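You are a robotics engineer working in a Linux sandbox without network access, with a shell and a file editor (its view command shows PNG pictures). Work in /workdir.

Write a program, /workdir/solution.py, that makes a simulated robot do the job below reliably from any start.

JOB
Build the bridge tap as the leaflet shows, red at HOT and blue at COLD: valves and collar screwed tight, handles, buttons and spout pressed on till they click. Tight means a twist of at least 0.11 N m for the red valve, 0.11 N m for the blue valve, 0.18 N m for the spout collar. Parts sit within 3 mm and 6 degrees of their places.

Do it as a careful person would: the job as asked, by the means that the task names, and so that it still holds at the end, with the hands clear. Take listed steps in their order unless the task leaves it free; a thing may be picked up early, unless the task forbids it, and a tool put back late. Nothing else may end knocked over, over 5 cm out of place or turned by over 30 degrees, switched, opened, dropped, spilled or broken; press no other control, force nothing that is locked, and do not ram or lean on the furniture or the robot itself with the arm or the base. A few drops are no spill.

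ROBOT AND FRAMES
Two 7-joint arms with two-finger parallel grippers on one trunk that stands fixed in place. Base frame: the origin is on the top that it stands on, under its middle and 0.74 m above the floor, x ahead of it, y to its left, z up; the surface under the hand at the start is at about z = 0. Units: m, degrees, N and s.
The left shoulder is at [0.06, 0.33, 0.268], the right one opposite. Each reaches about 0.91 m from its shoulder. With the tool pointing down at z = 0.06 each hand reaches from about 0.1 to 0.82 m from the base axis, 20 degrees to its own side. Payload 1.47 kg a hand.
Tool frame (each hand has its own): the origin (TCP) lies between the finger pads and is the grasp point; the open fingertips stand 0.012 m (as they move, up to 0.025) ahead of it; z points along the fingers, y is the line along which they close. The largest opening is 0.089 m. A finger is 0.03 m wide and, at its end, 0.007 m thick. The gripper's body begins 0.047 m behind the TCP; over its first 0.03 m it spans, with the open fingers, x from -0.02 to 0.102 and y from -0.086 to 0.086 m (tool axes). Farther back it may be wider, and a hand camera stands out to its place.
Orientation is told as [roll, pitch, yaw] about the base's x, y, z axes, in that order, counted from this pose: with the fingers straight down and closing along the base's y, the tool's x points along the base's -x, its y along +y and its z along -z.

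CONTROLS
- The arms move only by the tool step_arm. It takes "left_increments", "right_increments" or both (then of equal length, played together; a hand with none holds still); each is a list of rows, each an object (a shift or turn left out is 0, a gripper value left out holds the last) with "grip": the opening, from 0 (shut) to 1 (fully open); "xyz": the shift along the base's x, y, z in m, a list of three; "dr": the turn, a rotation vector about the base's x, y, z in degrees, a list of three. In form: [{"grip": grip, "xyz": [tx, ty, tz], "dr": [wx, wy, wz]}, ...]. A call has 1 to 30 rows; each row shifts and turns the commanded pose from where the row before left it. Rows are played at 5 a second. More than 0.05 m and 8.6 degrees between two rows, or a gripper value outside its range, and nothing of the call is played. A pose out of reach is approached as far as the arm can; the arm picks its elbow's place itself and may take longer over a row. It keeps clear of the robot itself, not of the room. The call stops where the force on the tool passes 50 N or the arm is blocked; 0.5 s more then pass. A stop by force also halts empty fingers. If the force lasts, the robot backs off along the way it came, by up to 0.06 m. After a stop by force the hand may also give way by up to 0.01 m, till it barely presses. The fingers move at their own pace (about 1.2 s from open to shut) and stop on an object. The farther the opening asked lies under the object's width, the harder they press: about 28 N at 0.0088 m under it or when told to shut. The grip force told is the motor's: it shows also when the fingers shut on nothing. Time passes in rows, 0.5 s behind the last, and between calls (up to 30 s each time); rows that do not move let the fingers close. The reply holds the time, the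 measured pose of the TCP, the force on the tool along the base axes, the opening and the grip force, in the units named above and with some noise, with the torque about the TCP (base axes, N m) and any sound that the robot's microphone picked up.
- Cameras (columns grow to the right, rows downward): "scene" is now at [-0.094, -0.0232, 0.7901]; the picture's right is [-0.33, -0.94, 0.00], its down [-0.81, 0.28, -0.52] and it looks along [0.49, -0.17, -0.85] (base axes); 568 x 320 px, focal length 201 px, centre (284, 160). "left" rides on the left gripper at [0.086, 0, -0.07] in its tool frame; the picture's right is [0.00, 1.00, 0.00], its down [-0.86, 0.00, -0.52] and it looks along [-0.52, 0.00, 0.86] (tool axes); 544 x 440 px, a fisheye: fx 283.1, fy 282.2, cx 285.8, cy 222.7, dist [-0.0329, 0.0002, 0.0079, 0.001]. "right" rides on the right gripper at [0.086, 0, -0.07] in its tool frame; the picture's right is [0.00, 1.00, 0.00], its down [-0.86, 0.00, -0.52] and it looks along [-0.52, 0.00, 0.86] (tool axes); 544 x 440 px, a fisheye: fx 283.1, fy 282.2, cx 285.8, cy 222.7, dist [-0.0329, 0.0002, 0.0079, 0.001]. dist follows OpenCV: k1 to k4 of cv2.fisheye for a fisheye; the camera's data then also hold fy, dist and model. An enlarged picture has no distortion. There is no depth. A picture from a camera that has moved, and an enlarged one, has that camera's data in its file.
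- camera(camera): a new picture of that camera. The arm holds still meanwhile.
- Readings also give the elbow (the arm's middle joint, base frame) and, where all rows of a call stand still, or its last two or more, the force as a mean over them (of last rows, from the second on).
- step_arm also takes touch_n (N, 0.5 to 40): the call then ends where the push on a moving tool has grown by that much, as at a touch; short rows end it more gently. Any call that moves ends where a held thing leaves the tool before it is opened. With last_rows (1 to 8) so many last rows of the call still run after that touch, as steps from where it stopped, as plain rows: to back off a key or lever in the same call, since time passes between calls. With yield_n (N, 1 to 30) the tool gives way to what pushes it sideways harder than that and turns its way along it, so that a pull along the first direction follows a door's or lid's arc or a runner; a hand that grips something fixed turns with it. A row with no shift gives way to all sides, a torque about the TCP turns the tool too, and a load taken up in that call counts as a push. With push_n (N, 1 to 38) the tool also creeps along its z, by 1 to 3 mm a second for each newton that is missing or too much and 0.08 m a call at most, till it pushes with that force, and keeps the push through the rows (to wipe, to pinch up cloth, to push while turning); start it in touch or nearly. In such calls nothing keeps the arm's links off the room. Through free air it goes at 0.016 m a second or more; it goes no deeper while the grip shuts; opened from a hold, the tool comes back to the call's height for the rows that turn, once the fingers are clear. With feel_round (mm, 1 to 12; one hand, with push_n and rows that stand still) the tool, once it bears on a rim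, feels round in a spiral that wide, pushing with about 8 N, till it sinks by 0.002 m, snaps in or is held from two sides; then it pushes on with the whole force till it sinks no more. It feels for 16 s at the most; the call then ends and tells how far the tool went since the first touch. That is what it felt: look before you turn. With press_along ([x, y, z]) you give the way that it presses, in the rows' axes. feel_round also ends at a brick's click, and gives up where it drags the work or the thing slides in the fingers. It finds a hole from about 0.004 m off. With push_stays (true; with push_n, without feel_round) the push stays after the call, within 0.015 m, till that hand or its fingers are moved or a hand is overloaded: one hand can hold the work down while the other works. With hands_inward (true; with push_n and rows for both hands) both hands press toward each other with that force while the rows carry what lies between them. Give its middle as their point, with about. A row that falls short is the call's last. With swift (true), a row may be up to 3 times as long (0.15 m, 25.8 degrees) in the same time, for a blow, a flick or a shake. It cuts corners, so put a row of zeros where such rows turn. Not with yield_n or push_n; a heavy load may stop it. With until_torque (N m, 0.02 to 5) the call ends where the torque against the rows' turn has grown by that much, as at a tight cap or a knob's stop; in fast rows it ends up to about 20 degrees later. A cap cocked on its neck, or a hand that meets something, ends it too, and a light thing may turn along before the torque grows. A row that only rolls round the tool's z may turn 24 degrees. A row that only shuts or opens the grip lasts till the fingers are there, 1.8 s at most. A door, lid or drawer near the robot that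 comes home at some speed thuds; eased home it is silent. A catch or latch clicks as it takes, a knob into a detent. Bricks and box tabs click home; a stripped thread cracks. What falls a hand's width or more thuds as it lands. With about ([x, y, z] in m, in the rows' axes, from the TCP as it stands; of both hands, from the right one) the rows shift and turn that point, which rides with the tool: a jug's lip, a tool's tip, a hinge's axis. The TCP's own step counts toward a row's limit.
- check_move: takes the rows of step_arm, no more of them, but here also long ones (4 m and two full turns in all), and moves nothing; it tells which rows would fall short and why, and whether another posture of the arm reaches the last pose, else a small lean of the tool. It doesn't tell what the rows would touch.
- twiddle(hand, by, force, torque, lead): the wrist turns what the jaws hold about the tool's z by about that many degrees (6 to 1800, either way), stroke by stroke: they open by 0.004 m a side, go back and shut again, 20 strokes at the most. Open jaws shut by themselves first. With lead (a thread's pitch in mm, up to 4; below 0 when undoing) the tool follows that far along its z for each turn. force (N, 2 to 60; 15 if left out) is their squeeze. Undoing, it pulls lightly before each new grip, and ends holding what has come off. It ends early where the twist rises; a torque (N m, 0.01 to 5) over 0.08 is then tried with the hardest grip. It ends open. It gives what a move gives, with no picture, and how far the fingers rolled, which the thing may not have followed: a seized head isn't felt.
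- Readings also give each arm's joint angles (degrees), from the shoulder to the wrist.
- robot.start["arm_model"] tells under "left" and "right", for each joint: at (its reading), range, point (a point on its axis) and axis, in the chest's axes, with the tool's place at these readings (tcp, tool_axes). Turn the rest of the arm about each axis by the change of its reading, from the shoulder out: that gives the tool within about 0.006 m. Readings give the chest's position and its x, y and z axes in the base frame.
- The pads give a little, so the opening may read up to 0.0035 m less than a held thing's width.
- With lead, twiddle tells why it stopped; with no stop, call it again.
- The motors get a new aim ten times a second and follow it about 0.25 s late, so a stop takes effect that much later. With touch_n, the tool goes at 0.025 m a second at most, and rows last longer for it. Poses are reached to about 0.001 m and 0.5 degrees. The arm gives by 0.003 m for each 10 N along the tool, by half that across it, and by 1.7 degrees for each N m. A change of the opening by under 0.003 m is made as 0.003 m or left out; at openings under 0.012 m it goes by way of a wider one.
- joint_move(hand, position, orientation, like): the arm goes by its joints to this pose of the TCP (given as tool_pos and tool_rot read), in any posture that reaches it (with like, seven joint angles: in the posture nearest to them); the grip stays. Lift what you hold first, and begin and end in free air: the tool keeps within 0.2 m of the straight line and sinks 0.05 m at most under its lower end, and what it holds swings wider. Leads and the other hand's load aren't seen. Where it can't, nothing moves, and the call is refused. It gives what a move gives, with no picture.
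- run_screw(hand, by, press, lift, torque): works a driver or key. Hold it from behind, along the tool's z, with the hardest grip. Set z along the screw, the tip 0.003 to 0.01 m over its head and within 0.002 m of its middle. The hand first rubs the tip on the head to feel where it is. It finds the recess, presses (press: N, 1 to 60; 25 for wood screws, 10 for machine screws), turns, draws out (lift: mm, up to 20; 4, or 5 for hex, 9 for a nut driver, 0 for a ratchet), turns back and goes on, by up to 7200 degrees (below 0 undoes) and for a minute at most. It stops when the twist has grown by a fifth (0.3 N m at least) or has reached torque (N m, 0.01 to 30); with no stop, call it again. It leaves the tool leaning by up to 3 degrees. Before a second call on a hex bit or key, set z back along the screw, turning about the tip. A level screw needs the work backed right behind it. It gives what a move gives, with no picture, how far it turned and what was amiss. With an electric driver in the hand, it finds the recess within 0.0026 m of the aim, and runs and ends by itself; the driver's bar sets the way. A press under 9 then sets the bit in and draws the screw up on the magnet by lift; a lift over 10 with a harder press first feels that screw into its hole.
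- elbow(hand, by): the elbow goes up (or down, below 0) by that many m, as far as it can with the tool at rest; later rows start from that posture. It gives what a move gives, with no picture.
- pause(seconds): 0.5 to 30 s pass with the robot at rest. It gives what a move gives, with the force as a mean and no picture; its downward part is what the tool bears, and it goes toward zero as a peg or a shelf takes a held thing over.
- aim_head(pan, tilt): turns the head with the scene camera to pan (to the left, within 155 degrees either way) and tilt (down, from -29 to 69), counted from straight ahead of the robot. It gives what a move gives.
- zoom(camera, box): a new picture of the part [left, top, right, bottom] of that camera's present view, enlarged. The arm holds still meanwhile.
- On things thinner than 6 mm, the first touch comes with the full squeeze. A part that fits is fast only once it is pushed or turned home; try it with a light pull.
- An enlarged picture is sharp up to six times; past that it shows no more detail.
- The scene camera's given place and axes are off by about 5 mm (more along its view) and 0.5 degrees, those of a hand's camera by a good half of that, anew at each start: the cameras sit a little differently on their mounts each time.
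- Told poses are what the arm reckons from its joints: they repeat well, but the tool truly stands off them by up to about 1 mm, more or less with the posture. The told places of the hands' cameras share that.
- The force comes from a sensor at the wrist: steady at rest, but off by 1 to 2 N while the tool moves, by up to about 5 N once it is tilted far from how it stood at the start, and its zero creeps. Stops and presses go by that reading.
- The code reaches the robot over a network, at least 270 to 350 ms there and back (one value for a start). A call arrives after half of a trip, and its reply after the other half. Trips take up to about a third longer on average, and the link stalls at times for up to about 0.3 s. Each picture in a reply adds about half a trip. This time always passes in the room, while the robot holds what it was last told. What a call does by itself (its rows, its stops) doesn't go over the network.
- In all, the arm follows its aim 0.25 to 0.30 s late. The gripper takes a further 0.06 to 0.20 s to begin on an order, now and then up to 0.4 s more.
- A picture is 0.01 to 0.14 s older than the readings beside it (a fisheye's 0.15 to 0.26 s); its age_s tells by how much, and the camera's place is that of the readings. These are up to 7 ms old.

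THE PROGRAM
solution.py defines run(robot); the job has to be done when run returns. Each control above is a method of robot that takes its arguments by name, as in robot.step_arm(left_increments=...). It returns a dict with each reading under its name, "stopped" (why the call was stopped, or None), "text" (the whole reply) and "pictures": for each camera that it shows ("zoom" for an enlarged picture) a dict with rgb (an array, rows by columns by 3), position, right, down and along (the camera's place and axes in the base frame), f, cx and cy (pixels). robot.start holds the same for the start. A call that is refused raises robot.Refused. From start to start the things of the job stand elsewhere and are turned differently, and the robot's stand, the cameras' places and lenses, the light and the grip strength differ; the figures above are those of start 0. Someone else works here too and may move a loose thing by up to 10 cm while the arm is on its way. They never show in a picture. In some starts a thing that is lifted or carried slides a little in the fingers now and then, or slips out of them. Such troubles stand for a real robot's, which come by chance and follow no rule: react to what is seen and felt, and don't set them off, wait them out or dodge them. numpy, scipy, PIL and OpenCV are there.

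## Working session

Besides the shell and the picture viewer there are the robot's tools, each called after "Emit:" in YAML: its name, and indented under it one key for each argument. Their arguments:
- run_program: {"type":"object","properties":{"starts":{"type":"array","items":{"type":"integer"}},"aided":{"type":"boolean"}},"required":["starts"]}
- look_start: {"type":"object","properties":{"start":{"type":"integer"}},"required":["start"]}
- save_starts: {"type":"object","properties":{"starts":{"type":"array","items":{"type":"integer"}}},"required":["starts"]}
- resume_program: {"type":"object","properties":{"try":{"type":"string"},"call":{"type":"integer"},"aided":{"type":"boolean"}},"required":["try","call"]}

Start 0 reads:
t: 0.0
left_tool_pos: [0.3153, -0.0556, 0.3779]
left_tool_rot: [0.0, 0.0, 0.0]
left_contact_force: [0.0, 0.0, 0.0]
left_moment: [0.0, 0.0, 0.0]
left_finger_gap: 0.0887
left_grasp_force: 0.1
left_joint angles: [55.2, -2.3, 1.3, 94.9, 0.1, 87.4, -123.6]
left_elbow: [0.082, 0.2959, 0.5629]
right_tool_pos: [0.4348, -0.4909, 0.351]
right_tool_rot: [0.0, 0.1, -0.1]
right_contact_force: [0.0, 0.0, 0.0]
right_moment: [0.0, 0.0, 0.0]
right_finger_gap: 0.0887
right_grasp_force: 0.1
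right_joint angles: [-62.0, -16.6, 32.8, 110.8, 8.9, 83.4, 148.7]
right_elbow: [0.0659, -0.2799, 0.561]
chest position: [0.0001, 0.0, 0.268]
chest axes: [[1.0, 0.0, 0.0], [0.0, 1.0, 0.0], [0.0, 0.0, 1.0]]
head pan, tilt: [-19.3, 58.7]
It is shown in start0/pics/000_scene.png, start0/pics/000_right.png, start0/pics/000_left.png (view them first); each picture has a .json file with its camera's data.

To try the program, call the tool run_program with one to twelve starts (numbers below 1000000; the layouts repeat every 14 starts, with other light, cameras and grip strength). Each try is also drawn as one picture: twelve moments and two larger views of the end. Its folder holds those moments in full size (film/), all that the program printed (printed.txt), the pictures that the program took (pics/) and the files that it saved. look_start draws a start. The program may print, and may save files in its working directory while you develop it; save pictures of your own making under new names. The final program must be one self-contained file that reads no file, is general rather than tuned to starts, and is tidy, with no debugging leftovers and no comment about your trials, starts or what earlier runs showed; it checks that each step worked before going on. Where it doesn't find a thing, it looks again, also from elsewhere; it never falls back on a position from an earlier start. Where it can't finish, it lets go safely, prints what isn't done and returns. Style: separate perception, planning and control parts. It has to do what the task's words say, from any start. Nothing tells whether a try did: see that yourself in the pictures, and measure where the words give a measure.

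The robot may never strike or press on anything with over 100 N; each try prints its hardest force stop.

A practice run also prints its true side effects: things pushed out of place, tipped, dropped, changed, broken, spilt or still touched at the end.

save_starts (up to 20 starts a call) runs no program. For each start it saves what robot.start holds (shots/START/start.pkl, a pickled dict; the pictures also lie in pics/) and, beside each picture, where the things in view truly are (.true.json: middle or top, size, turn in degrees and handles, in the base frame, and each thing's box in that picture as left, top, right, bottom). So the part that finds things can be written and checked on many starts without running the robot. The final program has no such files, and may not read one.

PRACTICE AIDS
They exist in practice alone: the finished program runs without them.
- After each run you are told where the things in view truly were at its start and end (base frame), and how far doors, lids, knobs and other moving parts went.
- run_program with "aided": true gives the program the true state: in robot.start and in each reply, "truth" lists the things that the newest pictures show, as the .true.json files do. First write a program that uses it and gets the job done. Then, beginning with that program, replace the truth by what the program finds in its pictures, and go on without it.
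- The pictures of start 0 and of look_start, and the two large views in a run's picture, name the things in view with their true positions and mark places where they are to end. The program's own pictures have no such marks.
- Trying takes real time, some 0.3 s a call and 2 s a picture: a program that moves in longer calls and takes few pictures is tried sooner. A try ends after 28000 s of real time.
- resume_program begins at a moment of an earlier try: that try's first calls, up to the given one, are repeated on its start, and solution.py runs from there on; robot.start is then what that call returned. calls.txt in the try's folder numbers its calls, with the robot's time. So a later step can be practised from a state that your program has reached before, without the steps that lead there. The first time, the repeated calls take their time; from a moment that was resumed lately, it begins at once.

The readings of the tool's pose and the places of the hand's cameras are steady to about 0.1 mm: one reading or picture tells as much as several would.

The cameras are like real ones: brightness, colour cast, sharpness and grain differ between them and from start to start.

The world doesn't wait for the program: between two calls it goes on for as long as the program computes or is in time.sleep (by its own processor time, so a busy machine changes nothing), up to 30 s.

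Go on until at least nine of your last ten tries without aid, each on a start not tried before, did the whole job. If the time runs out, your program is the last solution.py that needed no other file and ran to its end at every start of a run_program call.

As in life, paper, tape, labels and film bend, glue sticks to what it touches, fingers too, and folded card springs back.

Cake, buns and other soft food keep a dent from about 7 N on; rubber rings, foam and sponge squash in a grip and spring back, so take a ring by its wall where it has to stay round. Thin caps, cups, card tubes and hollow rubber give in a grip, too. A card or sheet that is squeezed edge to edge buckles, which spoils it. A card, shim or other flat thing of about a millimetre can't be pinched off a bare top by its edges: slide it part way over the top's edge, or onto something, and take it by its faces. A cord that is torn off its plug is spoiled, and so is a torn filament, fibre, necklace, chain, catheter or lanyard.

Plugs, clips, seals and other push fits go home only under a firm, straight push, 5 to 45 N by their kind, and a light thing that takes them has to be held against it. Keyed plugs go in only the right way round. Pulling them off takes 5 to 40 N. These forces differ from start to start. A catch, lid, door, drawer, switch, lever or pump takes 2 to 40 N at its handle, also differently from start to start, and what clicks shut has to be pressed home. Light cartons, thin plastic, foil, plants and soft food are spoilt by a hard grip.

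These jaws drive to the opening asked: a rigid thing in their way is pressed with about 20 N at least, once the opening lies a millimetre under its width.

```bash
cd /workdir; ls -laR . | head -50; cat start0/pics/*.json; nproc; free -g; python3 -c "import cv2, numpy, scipy; print(cv2.__version__, numpy.__version__, scipy.__version__)"; pip list 2>/dev/null
```

```text
.:
total 16
drwxr-xr-x  4 agent agent 4096 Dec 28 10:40 .
drwxr-xr-x 22 root  root  4096 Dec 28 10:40 ..
drwxr-xr-x  2 agent agent 4096 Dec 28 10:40 pics
drwxr-xr-x  3 agent agent 4096 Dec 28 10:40 start0

./pics:
total 8
drwxr-xr-x 2 agent agent 4096 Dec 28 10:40 .
drwxr-xr-x 4 agent agent 4096 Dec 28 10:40 ..

./start0:
total 12
drwxr-xr-x 3 agent agent 4096 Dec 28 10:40 .
drwxr-xr-x 4 agent agent 4096 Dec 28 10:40 ..
drwxr-xr-x 2 agent agent 4096 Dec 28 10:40 pics

./start0/pics:
total 1008
drwxr-xr-x 2 agent agent   4096 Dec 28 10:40 .
drwxr-xr-x 3 agent agent   4096 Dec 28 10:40 ..
-rw-r--r-- 1 agent agent    269 Jan  1  1970 000_left.json
-rw-r--r-- 1 agent agent 378942 Jan  1  1970 000_left.png
-rw-r--r-- 1 agent agent    270 Jan  1  1970 000_right.json
-rw-r--r-- 1 agent agent 325277 Jan  1  1970 000_right.png
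-rw-r--r-- 1 agent agent    198 Jan  1  1970 000_scene.json
-rw-r--r-- 1 agent agent 300272 Jan  1  1970 000_scene.png
{"position": [0.2296, -0.0554, 0.4475], "right": [0.0, 1.0, -0.0004], "down": [0.8556, 0.0002, 0.5177], "along": [0.5177, -0.0004, -0.8556], "f": 283.1, "cx": 285.8, "cy": 222.7, "fy": 282.2, "dist": [-0.0329, 0.0002, 0.0079, 0.001], "model": "fisheye", "age_s": 0.186}{"position": [0.3489, -0.4913, 0.4218], "right": [0.0002, 1.0, -0.0], "down": [0.8561, -0.0002, 0.5168], "along": [0.5168, -0.0002, -0.8561], "f": 283.1, "cx": 285.8, "cy": 222.7, "fy": 282.2, "dist": [-0.0329, 0.0002, 0.0079, 0.001], "model": "fisheye", "age_s": 0.214}{"position": [-0.094, -0.0232, 0.7901], "right": [-0.3311, -0.9436, 0.0], "down": [-0.8064, 0.2829, -0.5193], "along": [0.49, -0.1719, -0.8546], "f": 200.8, "cx": 284.0, "cy": 160.0, "age_s": 0.055}2
               total        used        free      shared  buff/cache   available
Mem:               3           0           3           0           0           3
Swap:              0           0           0
4.12.0 2.3.5 1.16.1
```

View /workdir/start0/pics/000_scene.png

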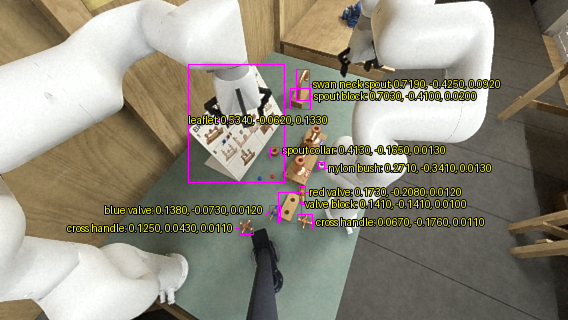

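View /workdir/start0/pics/000_right.png

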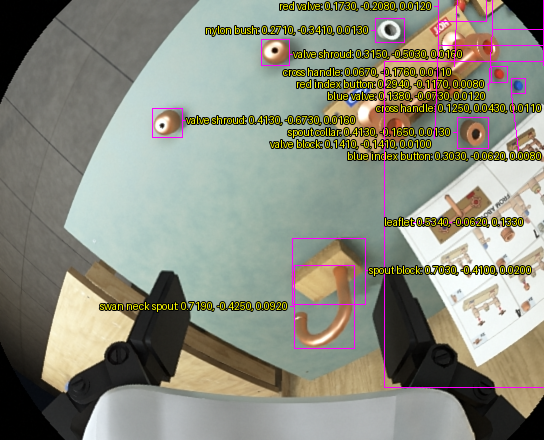

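View /workdir/start0/pics/000_left.png

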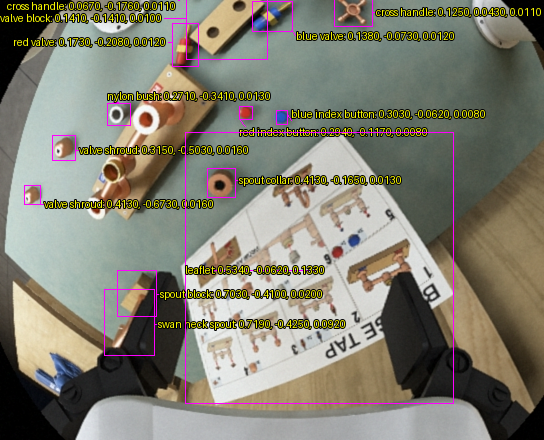

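Emit:
save_starts:
  starts: [0,1,2,3,4,5,6,7,8,9,10,11,12,13]

```text
shots/0: start.pkl, pics/000_scene.true.json, pics/000_right.true.json, pics/000_left.true.json
shots/1: start.pkl, pics/000_scene.true.json, pics/000_right.true.json, pics/000_left.true.json
shots/2: start.pkl, pics/000_scene.true.json, pics/000_right.true.json, pics/000_left.true.json
shots/3: start.pkl, pics/000_scene.true.json, pics/000_right.true.json, pics/000_left.true.json
shots/4: start.pkl, pics/000_scene.true.json, pics/000_right.true.json, pics/000_left.true.json
shots/5: start.pkl, pics/000_scene.true.json, pics/000_right.true.json, pics/000_left.true.json
shots/6: start.pkl, pics/000_scene.true.json, pics/000_right.true.json, pics/000_left.true.json
shots/7: start.pkl, pics/000_scene.true.json, pics/000_right.true.json, pics/000_left.true.json
shots/8: start.pkl, pics/000_scene.true.json, pics/000_right.true.json, pics/000_left.true.json
shots/9: start.pkl, pics/000_scene.true.json, pics/000_right.true.json, pics/000_left.true.json
shots/10: start.pkl, pics/000_scene.true.json, pics/000_right.true.json, pics/000_left.true.json
shots/11: start.pkl, pics/000_scene.true.json, pics/000_right.true.json, pics/000_left.true.json
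shots/12: start.pkl, pics/000_scene.true.json, pics/000_right.true.json, pics/000_left.true.json
shots/13: start.pkl, pics/000_scene.true.json, pics/000_right.true.json, pics/000_left.true.json
```

Emit:
look_start:
  start: 1

```text
t: 0.0
left_tool_pos: [0.3792, 0.0987, 0.3313]
left_tool_rot: [0.0, 0.0, 0.1]
left_contact_force: [0.0, 0.0, 0.0]
left_moment: [0.0, 0.0, 0.0]
left_finger_gap: 0.0888
left_grasp_force: 0.2
left_joint angles: [49.1, -16.8, -11.2, 116.8, -3.3, 79.7, -141.0]
left_elbow: [0.0439, 0.364, 0.5631]
right_tool_pos: [0.3583, -0.2927, 0.3161]
right_tool_rot: [-0.2, -0.1, 0.0]
right_contact_force: [0.0, 0.0, 0.0]
right_moment: [0.0, 0.0, 0.0]
right_finger_gap: 0.0888
right_grasp_force: 0.1
right_joint angles: [69.6, -52.1, -39.6, 131.6, -30.4, 92.8, -138.9]
right_elbow: [0.02, -0.535, 0.4799]
chest position: [-0.0001, -0.0001, 0.268]
chest axes: [[1.0, 0.0004, 0.0], [-0.0004, 1.0, 0.0], [0.0, 0.0, 1.0]]
head pan, tilt: [-7.1, 63.1]
pictures: runs/002_start1/pics/000_scene.png, runs/002_start1/pics/000_right.png, runs/002_start1/pics/000_left.png
```

```bash
cd /workdir; cat shots/0/pics/000_scene.true.json; echo; cat shots/0/pics/000_left.true.json; echo; python3 -c "
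import pickle
d=pickle.load(open('shots/0/start.pkl','rb'))
for k,v in d.items():
    if k=='pictures':
        for c,p in v.items(): print(c,{a:(b if a!='rgb' else b.shape) for a,b in p.items()})
    else: print(k,repr(v))
"; ls -R shots/0
```

```text
{"time_s": 0.0, "things": [{"name": "valve shroud", "centre": [0.413, -0.673, 0.016], "size": [0.037, 0.037, 0.031], "yaw": -138.0, "tilt": 0, "foot_top_z": [0.0, 0.031]}, {"name": "valve shroud", "centre": [0.315, -0.503, 0.016], "size": [0.037, 0.037, 0.031], "yaw": 49.0, "tilt": 0, "foot_top_z": [0.0, 0.031]}, {"name": "nylon bush", "centre": [0.271, -0.341, 0.013], "size": [0.03, 0.03, 0.025], "yaw": -16.0, "tilt": 0, "foot_top_z": [0.0, 0.025], "box": [318, 162, 324, 169]}, {"name": "red valve", "centre": [0.173, -0.208, 0.012], "size": [0.028, 0.024, 0.066], "yaw": -105.0, "tilt": 90, "foot_top_z": [0.0, 0.024], "box": [299, 186, 305, 202]}, {"name": "cross handle", "centre": [0.067, -0.176, 0.011], "size": [0.059, 0.059, 0.022], "yaw": -37.0, "tilt": 0, "foot_top_z": [0.0, 0.022], "box": [297, 214, 312, 229]}, {"name": "red index button", "centre": [0.294, -0.117, 0.008], "size": [0.019, 0.019, 0.016], "yaw": -53.0, "tilt": 0, "foot_top_z": [0.0, 0.016]}, {"name": "blue valve", "centre": [0.138, -0.073, 0.012], "size": [0.028, 0.024, 0.066], "yaw": -141.0, "tilt": 90, "foot_top_z": [0.0, 0.024], "box": [269, 205, 280, 221]}, {"name": "cross handle", "centre": [0.125, 0.043, 0.011], "size": [0.059, 0.059, 0.022], "yaw": -45.0, "tilt": 0, "foot_top_z": [0.0, 0.022], "box": [239, 219, 253, 234]}, {"name": "blue index button", "centre": [0.303, -0.062, 0.008], "size": [0.019, 0.019, 0.016], "yaw": 56.0, "tilt": 0, "foot_top_z": [0.0, 0.016]}, {"name": "spout collar", "centre": [0.413, -0.165, 0.013], "size": [0.042, 0.042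, 0.025], "yaw": -97.0, "tilt": 0, "foot_top_z": [0.0, 0.025], "box": [270, 147, 279, 157]}, {"name": "swan neck spout", "centre": [0.719, -0.425, 0.092], "size": [0.027, 0.126, 0.168], "yaw": 45.0, "tilt": 2, "foot_top_z": [0.006, 0.179], "box": [296, 69, 309, 100]}, {"name": "leaflet", "centre": [0.534, -0.062, 0.133], "size": [0.42, 0.193, 0.265], "yaw": -47.0, "tilt": 0, "foot_top_z": [0.0, 0.265], "box": [188, 64, 284, 182]}, {"name": "valve block", "centre": [0.141, -0.141, 0.01], "size": [0.11, 0.05, 0.02], "yaw": -45.0, "tilt": 0, "foot_top_z": [0.0, 0.02], "box": [278, 192, 301, 223]}, {"name": "spout block", "centre": [0.703, -0.41, 0.02], "size": [0.07, 0.12, 0.04], "yaw": 45.0, "tilt": 0, "foot_top_z": [0.0, 0.04], "box": [290, 88, 310, 109]}]}
{"time_s": 0.0, "things": [{"name": "valve shroud", "centre": [0.413, -0.673, 0.016], "size": [0.037, 0.037, 0.031], "yaw": -138.0, "tilt": 0, "foot_top_z": [0.0, 0.031], "box": [24, 185, 40, 204]}, {"name": "valve shroud", "centre": [0.315, -0.503, 0.016], "size": [0.037, 0.037, 0.031], "yaw": 49.0, "tilt": 0, "foot_top_z": [0.0, 0.031], "box": [52, 135, 75, 160]}, {"name": "nylon bush", "centre": [0.271, -0.341, 0.013], "size": [0.03, 0.03, 0.025], "yaw": -16.0, "tilt": 0, "foot_top_z": [0.0, 0.025], "box": [107, 103, 130, 125]}, {"name": "red valve", "centre": [0.173, -0.208, 0.012], "size": [0.028, 0.024, 0.066], "yaw": -105.0, "tilt": 90, "foot_top_z": [0.0, 0.024], "box": [172, 23, 198, 66]}, {"name": "cross handle", "centre": [0.067, -0.176, 0.011], "size": [0.059, 0.059, 0.022], "yaw": -37.0, "tilt": 0, "foot_top_z": [0.0, 0.022], "box": [182, -36, 226, -1]}, {"name": "red index button", "centre": [0.294, -0.117, 0.008], "size": [0.019, 0.019, 0.016], "yaw": -53.0, "tilt": 0, "foot_top_z": [0.0, 0.016], "box":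 [239, 106, 252, 119]}, {"name": "blue valve", "centre": [0.138, -0.073, 0.012], "size": [0.028, 0.024, 0.066], "yaw": -141.0, "tilt": 90, "foot_top_z": [0.0, 0.024], "box": [252, 1, 292, 31]}, {"name": "cross handle", "centre": [0.125, 0.043, 0.011], "size": [0.059, 0.059, 0.022], "yaw": -45.0, "tilt": 0, "foot_top_z": [0.0, 0.022], "box": [334, -5, 372, 26]}, {"name": "blue index button", "centre": [0.303, -0.062, 0.008], "size": [0.019, 0.019, 0.016], "yaw": 56.0, "tilt": 0, "foot_top_z": [0.0, 0.016], "box": [276, 110, 287, 124]}, {"name": "spout collar", "centre": [0.413, -0.165, 0.013], "size": [0.042, 0.042, 0.025], "yaw": -97.0, "tilt": 0, "foot_top_z": [0.0, 0.025], "box": [207, 168, 235, 197]}, {"name": "swan neck spout", "centre": [0.719, -0.425, 0.092], "size": [0.027, 0.126, 0.168], "yaw": 45.0, "tilt": 2, "foot_top_z": [0.006, 0.179], "box": [104, 289, 154, 355]}, {"name": "leaflet", "centre": [0.534, -0.062, 0.133], "size": [0.42, 0.193, 0.265], "yaw": -47.0, "tilt": 0, "foot_top_z": [0.0, 0.265], "box": [185, 132, 453, 403]}, {"name": "valve block", "centre": [0.141, -0.141, 0.01], "size": [0.11, 0.05, 0.02], "yaw": -45.0, "tilt": 0, "foot_top_z": [0.0, 0.02], "box": [186, -17, 267, 59]}, {"name": "spout block", "centre": [0.703, -0.41, 0.02], "size": [0.07, 0.12, 0.04], "yaw": 45.0, "tilt": 0, "foot_top_z": [0.0, 0.04], "box": [117, 270, 156, 316]}]}
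stopped None
text 't: 0.0\nleft_tool_pos: [0.3153, -0.0556, 0.3779]\nleft_tool_rot: [0.0, 0.0, 0.0]\nleft_contact_force: [0.0, 0.0, 0.0]\nleft_moment: [0.0, 0.0, 0.0]\nleft_finger_gap: 0.0887\nleft_grasp_force: 0.1\nleft_joint angles: [55.2, -2.3, 1.3, 94.9, 0.1, 87.4, -123.6]\nleft_elbow: [0.082, 0.2959, 0.5629]\nright_tool_pos: [0.4348, -0.4909, 0.351]\nright_tool_rot: [0.0, 0.1, -0.1]\nright_contact_force: [0.0, 0.0, 0.0]\nright_moment: [0.0, 0.0, 0.0]\nright_finger_gap: 0.0887\nright_grasp_force: 0.1\nright_joint angles: [-62.0, -16.6, 32.8, 110.8, 8.9, 83.4, 148.7]\nright_elbow: [0.0659, -0.2799, 0.561]\nchest position: [0.0001, 0.0, 0.268]\nchest axes: [[1.0, 0.0, 0.0], [0.0, 1.0, 0.0], [0.0, 0.0, 1.0]]\nhead pan, tilt: [-19.3, 58.7]'
t 0.0
left_tool_pos [0.3153, -0.0556, 0.3779]
left_tool_rot [0.0, 0.0, 0.0]
left_contact_force [0.0, 0.0, 0.0]
left_moment [0.0, 0.0, 0.0]
left_finger_gap 0.0887
left_grasp_force 0.1
left_joint angles [55.2, -2.3, 1.3, 94.9, 0.1, 87.4, -123.6]
left_elbow [0.082, 0.2959, 0.5629]
right_tool_pos [0.4348, -0.4909, 0.351]
right_tool_rot [0.0, 0.1, -0.1]
right_contact_force [0.0, 0.0, 0.0]
right_moment [0.0, 0.0, 0.0]
right_finger_gap 0.0887
right_grasp_force 0.1
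right_joint angles [-62.0, -16.6, 32.8, 110.8, 8.9, 83.4, 148.7]
right_elbow [0.0659, -0.2799, 0.561]
chest position [0.0001, 0.0, 0.268]
chest axes [[1.0, 0.0, 0.0], [0.0, 1.0, 0.0], [0.0, 0.0, 1.0]]
head pan, tilt [-19.3, 58.7]
scene {'position': array([-0.094 , -0.0232,  0.7901]), 'right': array([-0.3311, -0.9436,  0.    ]), 'down': array([-0.8064,  0.2829, -0.5193]), 'along': array([ 0.49  , -0.1719, -0.8546]), 'f': 200.8, 'cx': 284.0, 'cy': 160.0, 'age_s': 0.055, 'rgb': (320, 568, 3)}
right {'position': array([ 0.3489, -0.4913,  0.4218]), 'right': array([ 2.e-04,  1.e+00, -0.e+00]), 'down': array([ 8.561e-01, -2.000e-04,  5.168e-01]), 'along': array([ 5.168e-01, -2.000e-04, -8.561e-01]), 'f': 283.1, 'cx': 285.8, 'cy': 222.7, 'fy': 282.2, 'dist': array([-0.0329,  0.0002,  0.0079,  0.001 ]), 'model': 'fisheye', 'age_s': 0.214, 'rgb': (440, 544, 3)}
left {'position': array([ 0.2296, -0.0554,  0.4475]), 'right': array([ 0.e+00,  1.e+00, -4.e-04]), 'down': array([8.556e-01, 2.000e-04, 5.177e-01]), 'along': array([ 5.177e-01, -4.000e-04, -8.556e-01]), 'f': 283.1, 'cx': 285.8, 'cy': 222.7, 'fy': 282.2, 'dist': array([-0.0329,  0.0002,  0.0079,  0.001 ]), 'model': 'fisheye', 'age_s': 0.186, 'rgb': (440, 544, 3)}
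arm_model {'left': {'at': [55.2, -2.29, 1.25, 94.92, 0.05, 87.35, -123.58], 'range': [[-175.0, 175.0], [-116.0, 118.0], [-175.0, 175.0], [-3.0, 181.0], [-175.0, 175.0], [-95.0, 178.0], [-175.0, 175.0]], 'point': [[0.06, 0.33, 0.0], [0.06, 0.33, 0.0], [0.0533, 0.3396, 0.2928], [0.0823, 0.2959, 0.2949], [0.2733, 0.0078, 0.3566], [0.2733, 0.0078, 0.3566], [0.3153, -0.0556, 0.2596]], 'axis': [[0.0, 0.0, -1.0], [0.8211, 0.5707, 0.0], [0.0228, -0.0328, -0.9992], [0.8334, 0.5527, 0.0009], [-0.5521, 0.8325, 0.0459], [0.8334, 0.5527, -0.0001], [-0.0001, 0.0002, 1.0]], 'slides': [False, False, False, False, False, False, False], 'tcp': [0.3153, -0.0556, 0.1098], 'tool_axes': [[-1.0, 0.0005, -0.0001], [0.0005, 1.0, -0.0002], [0.0001, -0.0002, -1.0]]}, 'right': {'at': [-62.01, -16.57, 32.83, 110.76, 8.92, 83.41, 148.75], 'range': [[-175.0, 175.0], [-116.0, 118.0], [-175.0, 175.0], [-3.0, 181.0], [-175.0, 175.0], [-95.0, 178.0], [-175.0, 175.0]], 'point': [[0.06, -0.33, 0.0], [0.06, -0.33, 0.0], [0.0208, -0.2562, 0.2809], [0.0658, -0.2802, 0.2934], [0.3702, -0.4513, 0.3299], [0.3702, -0.4513, 0.3299], [0.435, -0.4908, 0.2328]], 'axis': [[0.0, 0.0, 1.0], [0.8831, 0.4693, 0.0], [-0.1339, 0.2519, 0.9585], [0.4981, 0.8532, -0.1547], [0.8485, -0.5164, -0.1157], [0.5198, 0.8543, -0.0006], [-0.0012, 0.0, -1.0]], 'slides': [False, False, False, False, False, False, False], 'tcp': [0.4349, -0.4908, 0.083], 'tool_axes': [[-1.0, 0.0011, 0.0012], [0.0011, 1.0, 0.0], [-0.0012, 0.0, -1.0]]}}
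shots/0:
pics
start.pkl

shots/0/pics:
000_left.json
000_left.png
000_left.true.json
000_right.json
000_right.png
000_right.true.json
000_scene.json
000_scene.png
000_scene.true.json
```

View /workdir/runs/002_start1/pics/000_scene.png

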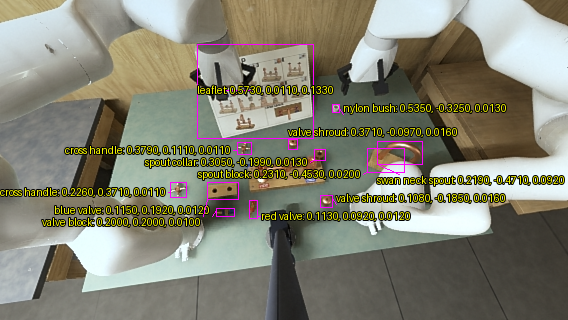

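View /workdir/runs/002_start1/pics/000_left.png

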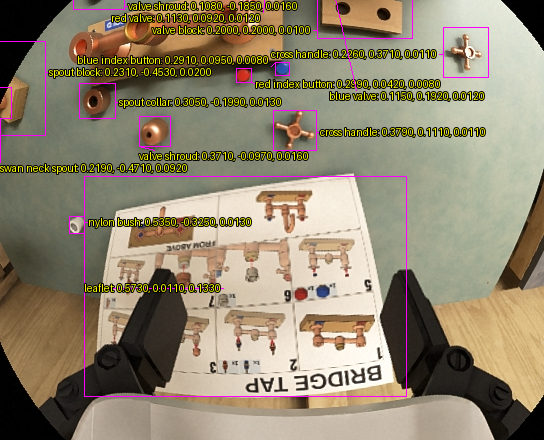

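View /workdir/runs/002_start1/pics/000_right.png

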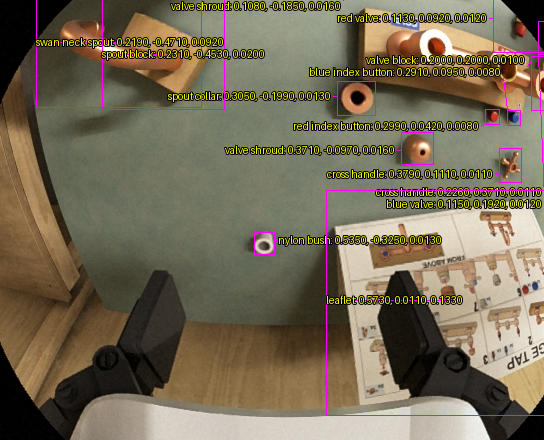

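```bash
cd /workdir; cat > lay.py <<'E'
import json,glob,pickle
for s in range(14):
    T={}
    for f in glob.glob(f'shots/{s}/pics/*.true.json'):
        for t in json.load(open(f))['things']:
            T[(t['name'],tuple(t.get('centre',t.get('top'))))]=t
    d=pickle.load(open(f'shots/{s}/start.pkl','rb'))
    print('---',s,d['left_tool_pos'],d['right_tool_pos'],d['head pan, tilt'],d['chest position'], d['pictures']['scene']['position'])
    for k,t in sorted(T.items()):
        print('  ',k[0],k[1],t['size'],t['yaw'],t['tilt'],t['foot_top_z'],{a:b for a,b in t.items() if a not in('name','centre','size','yaw','tilt','foot_top_z','box')})
E
python3 lay.py
cat > solution.py <<'E'
def run(robot):
    r = robot.zoom(camera="left", box=[90,160,400,410])
    r = robot.zoom(camera="scene", box=[195,40,320,140])
    r = robot.zoom(camera="scene", box=[195,40,260,95])
    r = robot.zoom(camera="scene", box=[250,40,320,95])
    r = robot.zoom(camera="scene", box=[200,85,265,140])
    r = robot.zoom(camera="scene", box=[250,85,320,140])
    r = robot.zoom(camera="scene", box=[240,135,340,205])
    r = robot.zoom(camera="scene", box=[165,160,265,230])
    r = robot.zoom(camera="scene", box=[340,120,440,190])
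    print(r["text"])
    print({k:(v if k!='rgb' else v.shape) for k,v in r["pictures"]["zoom"].items()})
    print(dir(robot))
E
```

```text
--- 0 [0.3153, -0.0556, 0.3779] [0.4348, -0.4909, 0.351] [-19.3, 58.7] [0.0001, 0.0, 0.268] [-0.094  -0.0232  0.7901]
   blue index button (0.303, -0.062, 0.008) [0.019, 0.019, 0.016] 56.0 0 [0.0, 0.016] {}
   blue valve (0.138, -0.073, 0.012) [0.028, 0.024, 0.066] -141.0 90 [0.0, 0.024] {}
   cross handle (0.067, -0.176, 0.011) [0.059, 0.059, 0.022] -37.0 0 [0.0, 0.022] {}
   cross handle (0.125, 0.043, 0.011) [0.059, 0.059, 0.022] -45.0 0 [0.0, 0.022] {}
   leaflet (0.534, -0.062, 0.133) [0.42, 0.193, 0.265] -47.0 0 [0.0, 0.265] {}
   nylon bush (0.271, -0.341, 0.013) [0.03, 0.03, 0.025] -16.0 0 [0.0, 0.025] {}
   red index button (0.294, -0.117, 0.008) [0.019, 0.019, 0.016] -53.0 0 [0.0, 0.016] {}
   red valve (0.173, -0.208, 0.012) [0.028, 0.024, 0.066] -105.0 90 [0.0, 0.024] {}
   spout block (0.703, -0.41, 0.02) [0.07, 0.12, 0.04] 45.0 0 [0.0, 0.04] {}
   spout collar (0.413, -0.165, 0.013) [0.042, 0.042, 0.025] -97.0 0 [0.0, 0.025] {}
   swan neck spout (0.719, -0.425, 0.092) [0.027, 0.126, 0.168] 45.0 2 [0.006, 0.179] {}
   valve block (0.141, -0.141, 0.01) [0.11, 0.05, 0.02] -45.0 0 [0.0, 0.02] {}
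   valve shroud (0.315, -0.503, 0.016) [0.037, 0.037, 0.031] 49.0 0 [0.0, 0.031] {}
   valve shroud (0.413, -0.673, 0.016) [0.037, 0.037, 0.031] -138.0 0 [0.0, 0.031] {}
--- 1 [0.3792, 0.0987, 0.3313] [0.3583, -0.2927, 0.3161] [-7.1, 63.1] [-0.0001, -0.0001, 0.268] [-0.0959 -0.008   0.7849]
   blue index button (0.291, 0.095, 0.008) [0.019, 0.019, 0.016] -177.0 0 [0.0, 0.016] {}
   blue valve (0.115, 0.192, 0.012) [0.028, 0.024, 0.066] -179.0 90 [0.0, 0.024] {}
   cross handle (0.226, 0.371, 0.011) [0.059, 0.059, 0.022] -83.0 0 [0.0, 0.022] {}
   cross handle (0.379, 0.111, 0.011) [0.059, 0.059, 0.022] 74.0 0 [0.0, 0.022] {}
   leaflet (0.573, 0.011, 0.133) [0.42, 0.193, 0.265] -81.0 0 [0.0, 0.265] {}
   nylon bush (0.535, -0.325, 0.013) [0.03, 0.03, 0.025] 41.0 0 [0.0, 0.025] {}
   red index button (0.299, 0.042, 0.008) [0.019, 0.019, 0.016] -1.0 0 [0.0, 0.016] {}
   red valve (0.113, 0.092, 0.012) [0.028, 0.024, 0.066] -107.0 90 [0.0, 0.024] {}
   spout block (0.231, -0.453, 0.02) [0.07, 0.12, 0.04] -35.0 0 [0.0, 0.04] {}
   spout collar (0.305, -0.199, 0.013) [0.042, 0.042, 0.025] 147.0 0 [0.0, 0.025] {}
   swan neck spout (0.219, -0.471, 0.092) [0.027, 0.126, 0.168] -35.0 2 [0.006, 0.179] {}
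   valve block (0.2, 0.2, 0.01) [0.11, 0.05, 0.02] -90.0 0 [0.0, 0.02] {}
   valve shroud (0.108, -0.185, 0.016) [0.037, 0.037, 0.031] 39.0 0 [0.0, 0.031] {}
   valve shroud (0.371, -0.097, 0.016) [0.037, 0.037, 0.031] 42.0 0 [0.0, 0.031] {}
--- 2 [0.3191, -0.0291, 0.3654] [0.3673, -0.5274, 0.3113] [-26.6, 62.3] [0.0001, -0.0, 0.2679] [-0.1013 -0.0295  0.7858]
   blue index button (0.28, -0.018, 0.008) [0.019, 0.019, 0.016] -91.0 0 [0.0, 0.016] {}
   blue valve (0.18, 0.077, 0.012) [0.028, 0.024, 0.066] 78.0 90 [0.0, 0.024] {}
   cross handle (0.203, 0.194, 0.011) [0.059, 0.059, 0.022] 30.0 0 [0.0, 0.022] {}
   cross handle (0.382, 0.031, 0.011) [0.059, 0.059, 0.022] 180.0 0 [0.0, 0.022] {}
   leaflet (0.57, -0.151, 0.133) [0.42, 0.193, 0.265] -92.0 0 [0.0, 0.265] {}
   nylon bush (0.188, -0.452, 0.013) [0.03, 0.03, 0.025] 63.0 0 [0.0, 0.025] {}
   red index button (0.396, -0.056, 0.008) [0.019, 0.019, 0.016] 78.0 0 [0.0, 0.016] {}
   red valve (0.12, 0.01, 0.012) [0.028, 0.024, 0.066] -49.0 90 [0.0, 0.024] {}
   spout block (0.309, -0.648, 0.02) [0.07, 0.12, 0.04] 29.0 0 [0.0, 0.04] {}
   spout collar (0.307, -0.355, 0.013) [0.042, 0.042, 0.025] -40.0 0 [0.0, 0.025] {}
   swan neck spout (0.32, -0.667, 0.092) [0.027, 0.126, 0.168] 29.0 2 [0.006, 0.179] {}
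   valve block (0.202, 0.005, 0.01) [0.11, 0.05, 0.02] -100.0 0 [0.0, 0.02] {}
   valve shroud (0.189, -0.573, 0.016) [0.037, 0.037, 0.031] 59.0 0 [0.0, 0.031] {}
   valve shroud (0.388, -0.447, 0.016) [0.037, 0.037, 0.031] 158.0 0 [0.0, 0.031] {}
--- 3 [0.318, -0.0391, 0.3711] [0.3561, -0.4109, 0.3891] [-14.9, 62.7] [-0.0001, 0.0001, 0.2681] [-0.0961 -0.017   0.7834]
   blue index button (0.213, -0.066, 0.008) [0.019, 0.019, 0.016] 149.0 0 [0.0, 0.016] {}
   blue valve (0.141, -0.056, 0.012) [0.028, 0.024, 0.066] 37.0 90 [0.0, 0.024] {}
   cross handle (0.028, -0.208, 0.011) [0.059, 0.059, 0.022] 84.0 0 [0.0, 0.022] {}
   cross handle (0.171, 0.032, 0.011) [0.059, 0.059, 0.022] 55.0 0 [0.0, 0.022] {}
   leaflet (0.575, -0.031, 0.133) [0.42, 0.193, 0.265] -28.0 0 [0.0, 0.265] {}
   nylon bush (0.421, -0.445, 0.013) [0.03, 0.03, 0.025] -55.0 0 [0.0, 0.025] {}
   red index button (0.314, -0.072, 0.008) [0.019, 0.019, 0.016] -61.0 0 [0.0, 0.016] {}
   red valve (0.223, -0.179, 0.012) [0.028, 0.024, 0.066] 111.0 90 [0.0, 0.024] {}
   spout collar (0.52, -0.412, 0.013) [0.042, 0.042, 0.025] -120.0 0 [0.0, 0.025] {}
   swan neck spout (0.618, -0.562, 0.092) [0.027, 0.126, 0.168] 23.0 2 [0.006, 0.179] {}
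   valve block (0.133, -0.108, 0.01) [0.11, 0.05, 0.02] -32.0 0 [0.0, 0.02] {}
   valve shroud (0.39, -0.142, 0.016) [0.037, 0.037, 0.031] -138.0 0 [0.0, 0.031] {}
   valve shroud (0.599, -0.341, 0.016) [0.037, 0.037, 0.031] 57.0 0 [0.0, 0.031] {}
--- 4 [0.354, 0.1674, 0.3882] [0.3743, -0.1163, 0.3795] [-5.8, 62.6] [0.0, 0.0001, 0.2679] [-0.0952 -0.0065  0.7855]
   blue index button (0.305, 0.136, 0.008) [0.019, 0.019, 0.016] -6.0 0 [0.0, 0.016] {}
   blue valve (0.264, 0.226, 0.012) [0.028, 0.024, 0.066] -2.0 90 [0.0, 0.024] {}
   cross handle (0.191, 0.393, 0.011) [0.059, 0.059, 0.022] -107.0 0 [0.0, 0.022] {}
   cross handle (0.282, 0.297, 0.011) [0.059, 0.059, 0.022] -61.0 0 [0.0, 0.022] {}
   leaflet (0.54, -0.07, 0.133) [0.42, 0.193, 0.265] -87.0 0 [0.0, 0.265] {}
   nylon bush (0.147, -0.098, 0.013) [0.03, 0.03, 0.025] -77.0 0 [0.0, 0.025] {}
   red index button (0.309, 0.017, 0.008) [0.019, 0.019, 0.016] -170.0 0 [0.0, 0.016] {}
   red valve (0.12, 0.173, 0.012) [0.028, 0.024, 0.066] -142.0 90 [0.0, 0.024] {}
   spout collar (0.298, -0.271, 0.013) [0.042, 0.042, 0.025] -148.0 0 [0.0, 0.025] {}
   swan neck spout (0.361, -0.427, 0.092) [0.027, 0.126, 0.168] -27.0 2 [0.006, 0.179] {}
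   valve block (0.2, 0.2, 0.01) [0.11, 0.05, 0.02] -90.0 0 [0.0, 0.02] {}
   valve shroud (0.159, -0.151, 0.016) [0.037, 0.037, 0.031] 4.0 0 [0.0, 0.031] {}
   valve shroud (0.178, -0.378, 0.016) [0.037, 0.037, 0.031] -108.0 0 [0.0, 0.031] {}
--- 5 [0.3861, -0.066, 0.3361] [0.4267, -0.4925, 0.3032] [-29.3, 65.6] [-0.0001, -0.0, 0.2681] [-0.1064 -0.0301  0.7822]
   blue index button (0.406, 0.072, 0.008) [0.019, 0.019, 0.016] -68.0 0 [0.0, 0.016] {}
   blue valve (0.127, 0.092, 0.012) [0.028, 0.024, 0.066] 116.0 90 [0.0, 0.024] {}
   cross handle (0.095, 0.207, 0.011) [0.059, 0.059, 0.022] 19.0 0 [0.0, 0.022] {}
   cross handle (0.457, 0.145, 0.011) [0.059, 0.059, 0.022] 69.0 0 [0.0, 0.022] {}
   leaflet (0.548, -0.243, 0.133) [0.42, 0.193, 0.265] -93.0 0 [0.0, 0.265] {}
   nylon bush (0.389, -0.366, 0.013) [0.03, 0.03, 0.025] 46.0 0 [0.0, 0.025] {}
   red index button (0.28, 0.078, 0.008) [0.019, 0.019, 0.016] -87.0 0 [0.0, 0.016] {}
   red valve (0.212, 0.037, 0.041) [0.028, 0.024, 0.066] -95.0 0 [0.008, 0.074] {}
   spout block (0.27, -0.558, 0.02) [0.07, 0.12, 0.04] -21.0 0 [0.0, 0.04] {}
   spout collar (0.292, -0.344, 0.013) [0.042, 0.042, 0.025] -136.0 0 [0.0, 0.025] {}
   swan neck spout (0.262, -0.579, 0.092) [0.027, 0.126, 0.168] -21.0 2 [0.006, 0.179] {}
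   valve block (0.214, 0.065, 0.01) [0.11, 0.05, 0.02] -95.0 0 [0.0, 0.02] {}
   valve shroud (0.006, -0.539, 0.016) [0.037, 0.037, 0.031] -163.0 0 [0.0, 0.031] {}
   valve shroud (0.056, -0.176, 0.016) [0.037, 0.037, 0.031] 7.0 0 [0.0, 0.031] {}
--- 6 [0.3853, 0.0705, 0.3648] [0.3215, -0.2239, 0.3617] [-5.8, 65.5] [-0.0001, -0.0001, 0.268] [-0.0988 -0.0063  0.7823]
   blue index button (0.353, 0.233, 0.008) [0.019, 0.019, 0.016] -3.0 0 [0.0, 0.016] {}
   blue valve (0.053, 0.221, 0.012) [0.028, 0.024, 0.066] -68.0 90 [0.0, 0.024] {}
   cross handle (0.209, 0.378, 0.011) [0.059, 0.059, 0.022] 112.0 0 [0.0, 0.022] {}
   cross handle (0.35, 0.389, 0.011) [0.059, 0.059, 0.022] 128.0 0 [0.0, 0.022] {}
   leaflet (0.502, 0.052, 0.133) [0.42, 0.193, 0.265] -87.0 0 [0.0, 0.265] {}
   nylon bush (0.253, -0.468, 0.013) [0.03, 0.03, 0.025] 16.0 0 [0.0, 0.025] {}
   red index button (0.322, 0.192, 0.008) [0.019, 0.019, 0.016] 164.0 0 [0.0, 0.016] {}
   red valve (0.08, 0.135, 0.012) [0.028, 0.024, 0.066] 32.0 90 [0.0, 0.024] {}
   spout block (0.371, -0.377, 0.02) [0.07, 0.12, 0.04] 37.0 0 [0.0, 0.04] {}
   spout collar (0.323, -0.227, 0.013) [0.042, 0.042, 0.025] 165.0 0 [0.0, 0.025] {}
   swan neck spout (0.384, -0.395, 0.092) [0.027, 0.126, 0.168] 37.0 2 [0.006, 0.179] {}
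   valve shroud (0.207, -0.257, 0.016) [0.037, 0.037, 0.031] -38.0 0 [0.0, 0.031] {}
   valve shroud (0.351, -0.069, 0.016) [0.037, 0.037, 0.031] 45.0 0 [0.0, 0.031] {}
--- 7 [0.4628, -0.0051, 0.372] [0.0679, -0.7309, 0.3838] [-31.3, 61.1] [-0.0, -0.0001, 0.268] [-0.1027 -0.0348  0.7872]
   blue index button (0.313, -0.022, 0.008) [0.019, 0.019, 0.016] 179.0 0 [0.0, 0.016] {}
   blue valve (0.146, -0.001, 0.012) [0.028, 0.024, 0.066] -18.0 90 [0.0, 0.024] {}
   cross handle (0.171, 0.145, 0.011) [0.059, 0.059, 0.022] 37.0 0 [0.0, 0.022] {}
   cross handle (0.278, 0.1, 0.011) [0.059, 0.059, 0.022] -9.0 0 [0.0, 0.022] {}
   leaflet (0.487, -0.167, 0.133) [0.42, 0.193, 0.265] -84.0 0 [0.0, 0.265] {}
   nylon bush (0.38, -0.43, 0.013) [0.03, 0.03, 0.025] -54.0 0 [0.0, 0.025] {}
   red index button (0.275, -0.01, 0.008) [0.019, 0.019, 0.016] 16.0 0 [0.0, 0.016] {}
   red valve (0.128, -0.072, 0.012) [0.028, 0.024, 0.066] -173.0 90 [0.0, 0.024] {}
   spout collar (0.292, -0.445, 0.013) [0.042, 0.042, 0.025] -168.0 0 [0.0, 0.025] {}
   swan neck spout (0.371, -0.635, 0.092) [0.027, 0.126, 0.168] -3.0 2 [0.006, 0.179] {}
   valve block (0.2, 0.0, 0.01) [0.11, 0.05, 0.02] -90.0 0 [0.0, 0.02] {}
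   valve shroud (0.086, -0.458, 0.016) [0.037, 0.037, 0.031] 165.0 0 [0.0, 0.031] {}
   valve shroud (0.128, -0.615, 0.016) [0.037, 0.037, 0.031] 63.0 0 [0.0, 0.031] {}
--- 8 [0.4625, -0.0077, 0.3306] [0.4136, -0.4817, 0.3473] [-22.4, 58.8] [0.0001, -0.0001, 0.268] [-0.0944 -0.0271  0.788 ]
   blue index button (0.116, -0.069, 0.008) [0.019, 0.019, 0.016] 69.0 0 [0.0, 0.016] {}
   blue valve (0.087, -0.152, 0.041) [0.028, 0.024, 0.066] -36.0 0 [0.008, 0.074] {}
   cross handle (0.013, -0.197, 0.011) [0.059, 0.059, 0.022] -112.0 0 [0.0, 0.022] {}
   cross handle (0.137, 0.053, 0.011) [0.059, 0.059, 0.022] 90.0 0 [0.0, 0.022] {}
   leaflet (0.549, -0.021, 0.133) [0.42, 0.193, 0.265] -59.0 0 [0.0, 0.265] {}
   nylon bush (0.367, -0.61, 0.013) [0.03, 0.03, 0.025] 139.0 0 [0.0, 0.025] {}
   red index button (0.308, -0.02, 0.008) [0.019, 0.019, 0.016] 40.0 0 [0.0, 0.016] {}
   red valve (0.186, -0.214, 0.012) [0.028, 0.024, 0.066] 123.0 90 [0.0, 0.024] {}
   spout block (0.71, -0.437, 0.02) [0.07, 0.12, 0.04] 83.0 0 [0.0, 0.04] {}
   spout collar (0.444, -0.483, 0.013) [0.042, 0.042, 0.025] -122.0 0 [0.0, 0.025] {}
   swan neck spout (0.732, -0.44, 0.092) [0.027, 0.126, 0.168] 83.0 2 [0.006, 0.179] {}
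   valve shroud (0.469, -0.286, 0.016) [0.037, 0.037, 0.031] 77.0 0 [0.0, 0.031] {}
   valve shroud (0.563, -0.299, 0.016) [0.037, 0.037, 0.031] -111.0 0 [0.0, 0.031] {}
--- 9 [0.3903, -0.0378, 0.3117] [0.1867, -0.7101, 0.3909] [-29.9, 58.6] [-0.0001, -0.0002, 0.2678] [-0.0993 -0.0349  0.7902]
   blue index button (0.313, -0.004, 0.008) [0.019, 0.019, 0.016] -74.0 0 [0.0, 0.016] {}
   blue valve (0.218, 0.003, 0.012) [0.028, 0.024, 0.066] 15.0 90 [0.0, 0.024] {}
   cross handle (0.221, 0.141, 0.011) [0.059, 0.059, 0.022] -136.0 0 [0.0, 0.022] {}
   cross handle (0.371, 0.081, 0.011) [0.059, 0.059, 0.022] 64.0 0 [0.0, 0.022] {}
   leaflet (0.57, -0.216, 0.133) [0.42, 0.193, 0.265] -109.0 0 [0.0, 0.265] {}
   nylon bush (0.117, -0.629, 0.013) [0.03, 0.03, 0.025] 83.0 0 [0.0, 0.025] {}
   red index button (0.32, -0.152, 0.008) [0.019, 0.019, 0.016] -61.0 0 [0.0, 0.016] {}
   red valve (0.161, -0.067, 0.014) [0.028, 0.024, 0.066] -154.0 90 [-0.003, 0.031] {}
   spout block (0.372, -0.603, 0.02) [0.07, 0.12, 0.04] -34.0 0 [0.0, 0.04] {}
   spout collar (0.183, -0.48, 0.013) [0.042, 0.042, 0.025] 55.0 0 [0.0, 0.025] {}
   swan neck spout (0.359, -0.621, 0.092) [0.027, 0.126, 0.168] -34.0 2 [0.006, 0.179] {}
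   valve block (0.18, -0.017, 0.01) [0.11, 0.05, 0.02] -66.0 0 [0.0, 0.02] {}
   valve shroud (0.09, -0.718, 0.016) [0.037, 0.037, 0.031] 24.0 0 [0.0, 0.031] {}
   valve shroud (0.421, -0.497, 0.016) [0.037, 0.037, 0.031] 9.0 0 [0.0, 0.031] {}
--- 10 [0.3845, 0.2575, 0.402] [0.375, -0.1144, 0.3504] [-6.3, 62.0] [-0.0001, 0.0, 0.2678] [-0.0944 -0.0074  0.7861]
   blue index button (0.354, 0.252, 0.008) [0.019, 0.019, 0.016] -123.0 0 [0.0, 0.016] {}
   blue valve (0.275, 0.291, 0.012) [0.028, 0.024, 0.066] 28.0 90 [0.0, 0.024] {}
   cross handle (0.29, 0.396, 0.011) [0.059, 0.059, 0.022] 110.0 0 [0.0, 0.022] {}
   cross handle (0.407, 0.347, 0.011) [0.059, 0.059, 0.022] 66.0 0 [0.0, 0.022] {}
   leaflet (0.556, -0.026, 0.133) [0.42, 0.193, 0.265] -101.0 0 [0.0, 0.265] {}
   nylon bush (0.155, -0.212, 0.013) [0.03, 0.03, 0.025] -19.0 0 [0.0, 0.025] {}
   red index button (0.141, 0.004, 0.008) [0.019, 0.019, 0.016] 96.0 0 [0.0, 0.016] {}
   red valve (0.141, 0.142, 0.012) [0.028, 0.024, 0.066] -26.0 90 [0.0, 0.024] {}
   spout collar (0.199, -0.324, 0.013) [0.042, 0.042, 0.025] -38.0 0 [0.0, 0.025] {}
   swan neck spout (0.356, -0.465, 0.092) [0.027, 0.126, 0.168] 14.0 2 [0.006, 0.179] {}
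   valve block (0.259, 0.223, 0.01) [0.11, 0.05, 0.02] -67.0 0 [0.0, 0.02] {}
   valve shroud (0.161, -0.06, 0.016) [0.037, 0.037, 0.031] 126.0 0 [0.0, 0.031] {}
   valve shroud (0.346, -0.181, 0.016) [0.037, 0.037, 0.031] -164.0 0 [0.0, 0.031] {}
--- 11 [0.3169, -0.0481, 0.3848] [0.0683, -0.7304, 0.3979] [-32.9, 63.6] [0.0001, -0.0001, 0.2679] [-0.1062 -0.0347  0.7842]
   blue index button (0.241, -0.096, 0.008) [0.019, 0.019, 0.016] 171.0 0 [0.0, 0.016] {}
   blue valve (0.118, -0.014, 0.012) [0.028, 0.024, 0.066] -149.0 90 [0.0, 0.024] {}
   cross handle (0.172, 0.173, 0.011) [0.059, 0.059, 0.022] 58.0 0 [0.0, 0.022] {}
   cross handle (0.376, 0.07, 0.011) [0.059, 0.059, 0.022] -27.0 0 [0.0, 0.022] {}
   leaflet (0.466, -0.224, 0.133) [0.42, 0.193, 0.265] -84.0 0 [0.0, 0.265] {}
   nylon bush (0.181, -0.491, 0.013) [0.03, 0.03, 0.025] 1.0 0 [0.0, 0.025] {}
   red index button (0.305, -0.091, 0.008) [0.019, 0.019, 0.016] 160.0 0 [0.0, 0.016] {}
   red valve (0.105, -0.072, 0.012) [0.028, 0.024, 0.066] -35.0 90 [0.0, 0.024] {}
   spout block (0.256, -0.665, 0.02) [0.07, 0.12, 0.04] 6.0 0 [0.0, 0.04] {}
   spout collar (0.297, -0.407, 0.013) [0.042, 0.042, 0.025] 65.0 0 [0.0, 0.025] {}
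   swan neck spout (0.259, -0.687, 0.092) [0.027, 0.126, 0.168] 6.0 2 [0.006, 0.179] {}
   valve block (0.2, 0.0, 0.01) [0.11, 0.05, 0.02] -90.0 0 [0.0, 0.02] {}
   valve shroud (0.089, -0.664, 0.016) [0.037, 0.037, 0.031] 180.0 0 [0.0, 0.031] {}
   valve shroud (0.308, -0.295, 0.016) [0.037, 0.037, 0.031] -93.0 0 [0.0, 0.031] {}
--- 12 [0.3916, -0.0099, 0.3733] [0.1864, -0.7102, 0.3954] [-18.9, 61.9] [0.0, 0.0001, 0.268] [-0.0974 -0.0214  0.7863]
   blue index button (0.279, 0.005, 0.008) [0.019, 0.019, 0.016] -103.0 0 [0.0, 0.016] {}
   blue valve (0.144, 0.047, 0.012) [0.028, 0.024, 0.066] 167.0 90 [0.0, 0.024] {}
   cross handle (0.153, 0.192, 0.011) [0.059, 0.059, 0.022] -176.0 0 [0.0, 0.022] {}
   cross handle (0.356, 0.119, 0.011) [0.059, 0.059, 0.022] -104.0 0 [0.0, 0.022] {}
   leaflet (0.559, -0.264, 0.133) [0.42, 0.193, 0.265] -91.0 0 [0.0, 0.265] {}
   nylon bush (0.122, -0.593, 0.013) [0.03, 0.03, 0.025] -84.0 0 [0.0, 0.025] {}
   red index button (0.313, -0.226, 0.008) [0.019, 0.019, 0.016] -17.0 0 [0.0, 0.016] {}
   red valve (0.237, -0.079, 0.012) [0.028, 0.024, 0.066] -110.0 90 [0.0, 0.024] {}
   spout block (0.38, -0.611, 0.02) [0.07, 0.12, 0.04] 23.0 0 [0.0, 0.04] {}
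   spout collar (0.377, -0.463, 0.013) [0.042, 0.042, 0.025] -82.0 0 [0.0, 0.025] {}
   swan neck spout (0.388, -0.631, 0.092) [0.027, 0.126, 0.168] 23.0 2 [0.006, 0.179] {}
   valve block (0.2, 0.0, 0.01) [0.11, 0.05, 0.02] -90.0 0 [0.0, 0.02] {}
   valve shroud (0.069, -0.529, 0.016) [0.037, 0.037, 0.031] -103.0 0 [0.0, 0.031] {}
   valve shroud (0.116, -0.194, 0.016) [0.037, 0.037, 0.031] 114.0 0 [0.0, 0.031] {}
--- 13 [0.3919, -0.0024, 0.4031] [0.2975, -0.4329, 0.3961] [-19.0, 63.7] [0.0001, 0.0001, 0.2681] [-0.0996 -0.0209  0.7842]
   blue index button (0.381, -0.056, 0.008) [0.019, 0.019, 0.016] 143.0 0 [0.0, 0.016] {}
   blue valve (0.128, 0.059, 0.012) [0.028, 0.024, 0.066] 26.0 90 [0.0, 0.024] {}
   cross handle (0.265, 0.201, 0.011) [0.059, 0.059, 0.022] 29.0 0 [0.0, 0.022] {}
   cross handle (0.343, 0.026, 0.011) [0.059, 0.059, 0.022] -178.0 0 [0.0, 0.022] {}
   leaflet (0.582, -0.257, 0.133) [0.42, 0.193, 0.265] -91.0 0 [0.0, 0.265] {}
   nylon bush (0.065, -0.527, 0.013) [0.03, 0.03, 0.025] -58.0 0 [0.0, 0.025] {}
   red index button (0.331, -0.141, 0.008) [0.019, 0.019, 0.016] 74.0 0 [0.0, 0.016] {}
   red valve (0.115, -0.012, 0.012) [0.028, 0.024, 0.066] 59.0 90 [0.0, 0.024] {}
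   spout block (0.321, -0.587, 0.02) [0.07, 0.12, 0.04] 14.0 0 [0.0, 0.04] {}
   spout collar (0.323, -0.398, 0.013) [0.042, 0.042, 0.025] -106.0 0 [0.0, 0.025] {}
   swan neck spout (0.326, -0.609, 0.092) [0.027, 0.126, 0.168] 14.0 2 [0.006, 0.179] {}
   valve block (0.184, 0.01, 0.01) [0.11, 0.05, 0.02] -85.0 0 [0.0, 0.02] {}
   valve shroud (0.323, -0.323, 0.016) [0.037, 0.037, 0.031] -83.0 0 [0.0, 0.031] {}
   valve shroud (0.385, -0.358, 0.016) [0.037, 0.037, 0.031] -6.0 0 [0.0, 0.031] {}
```

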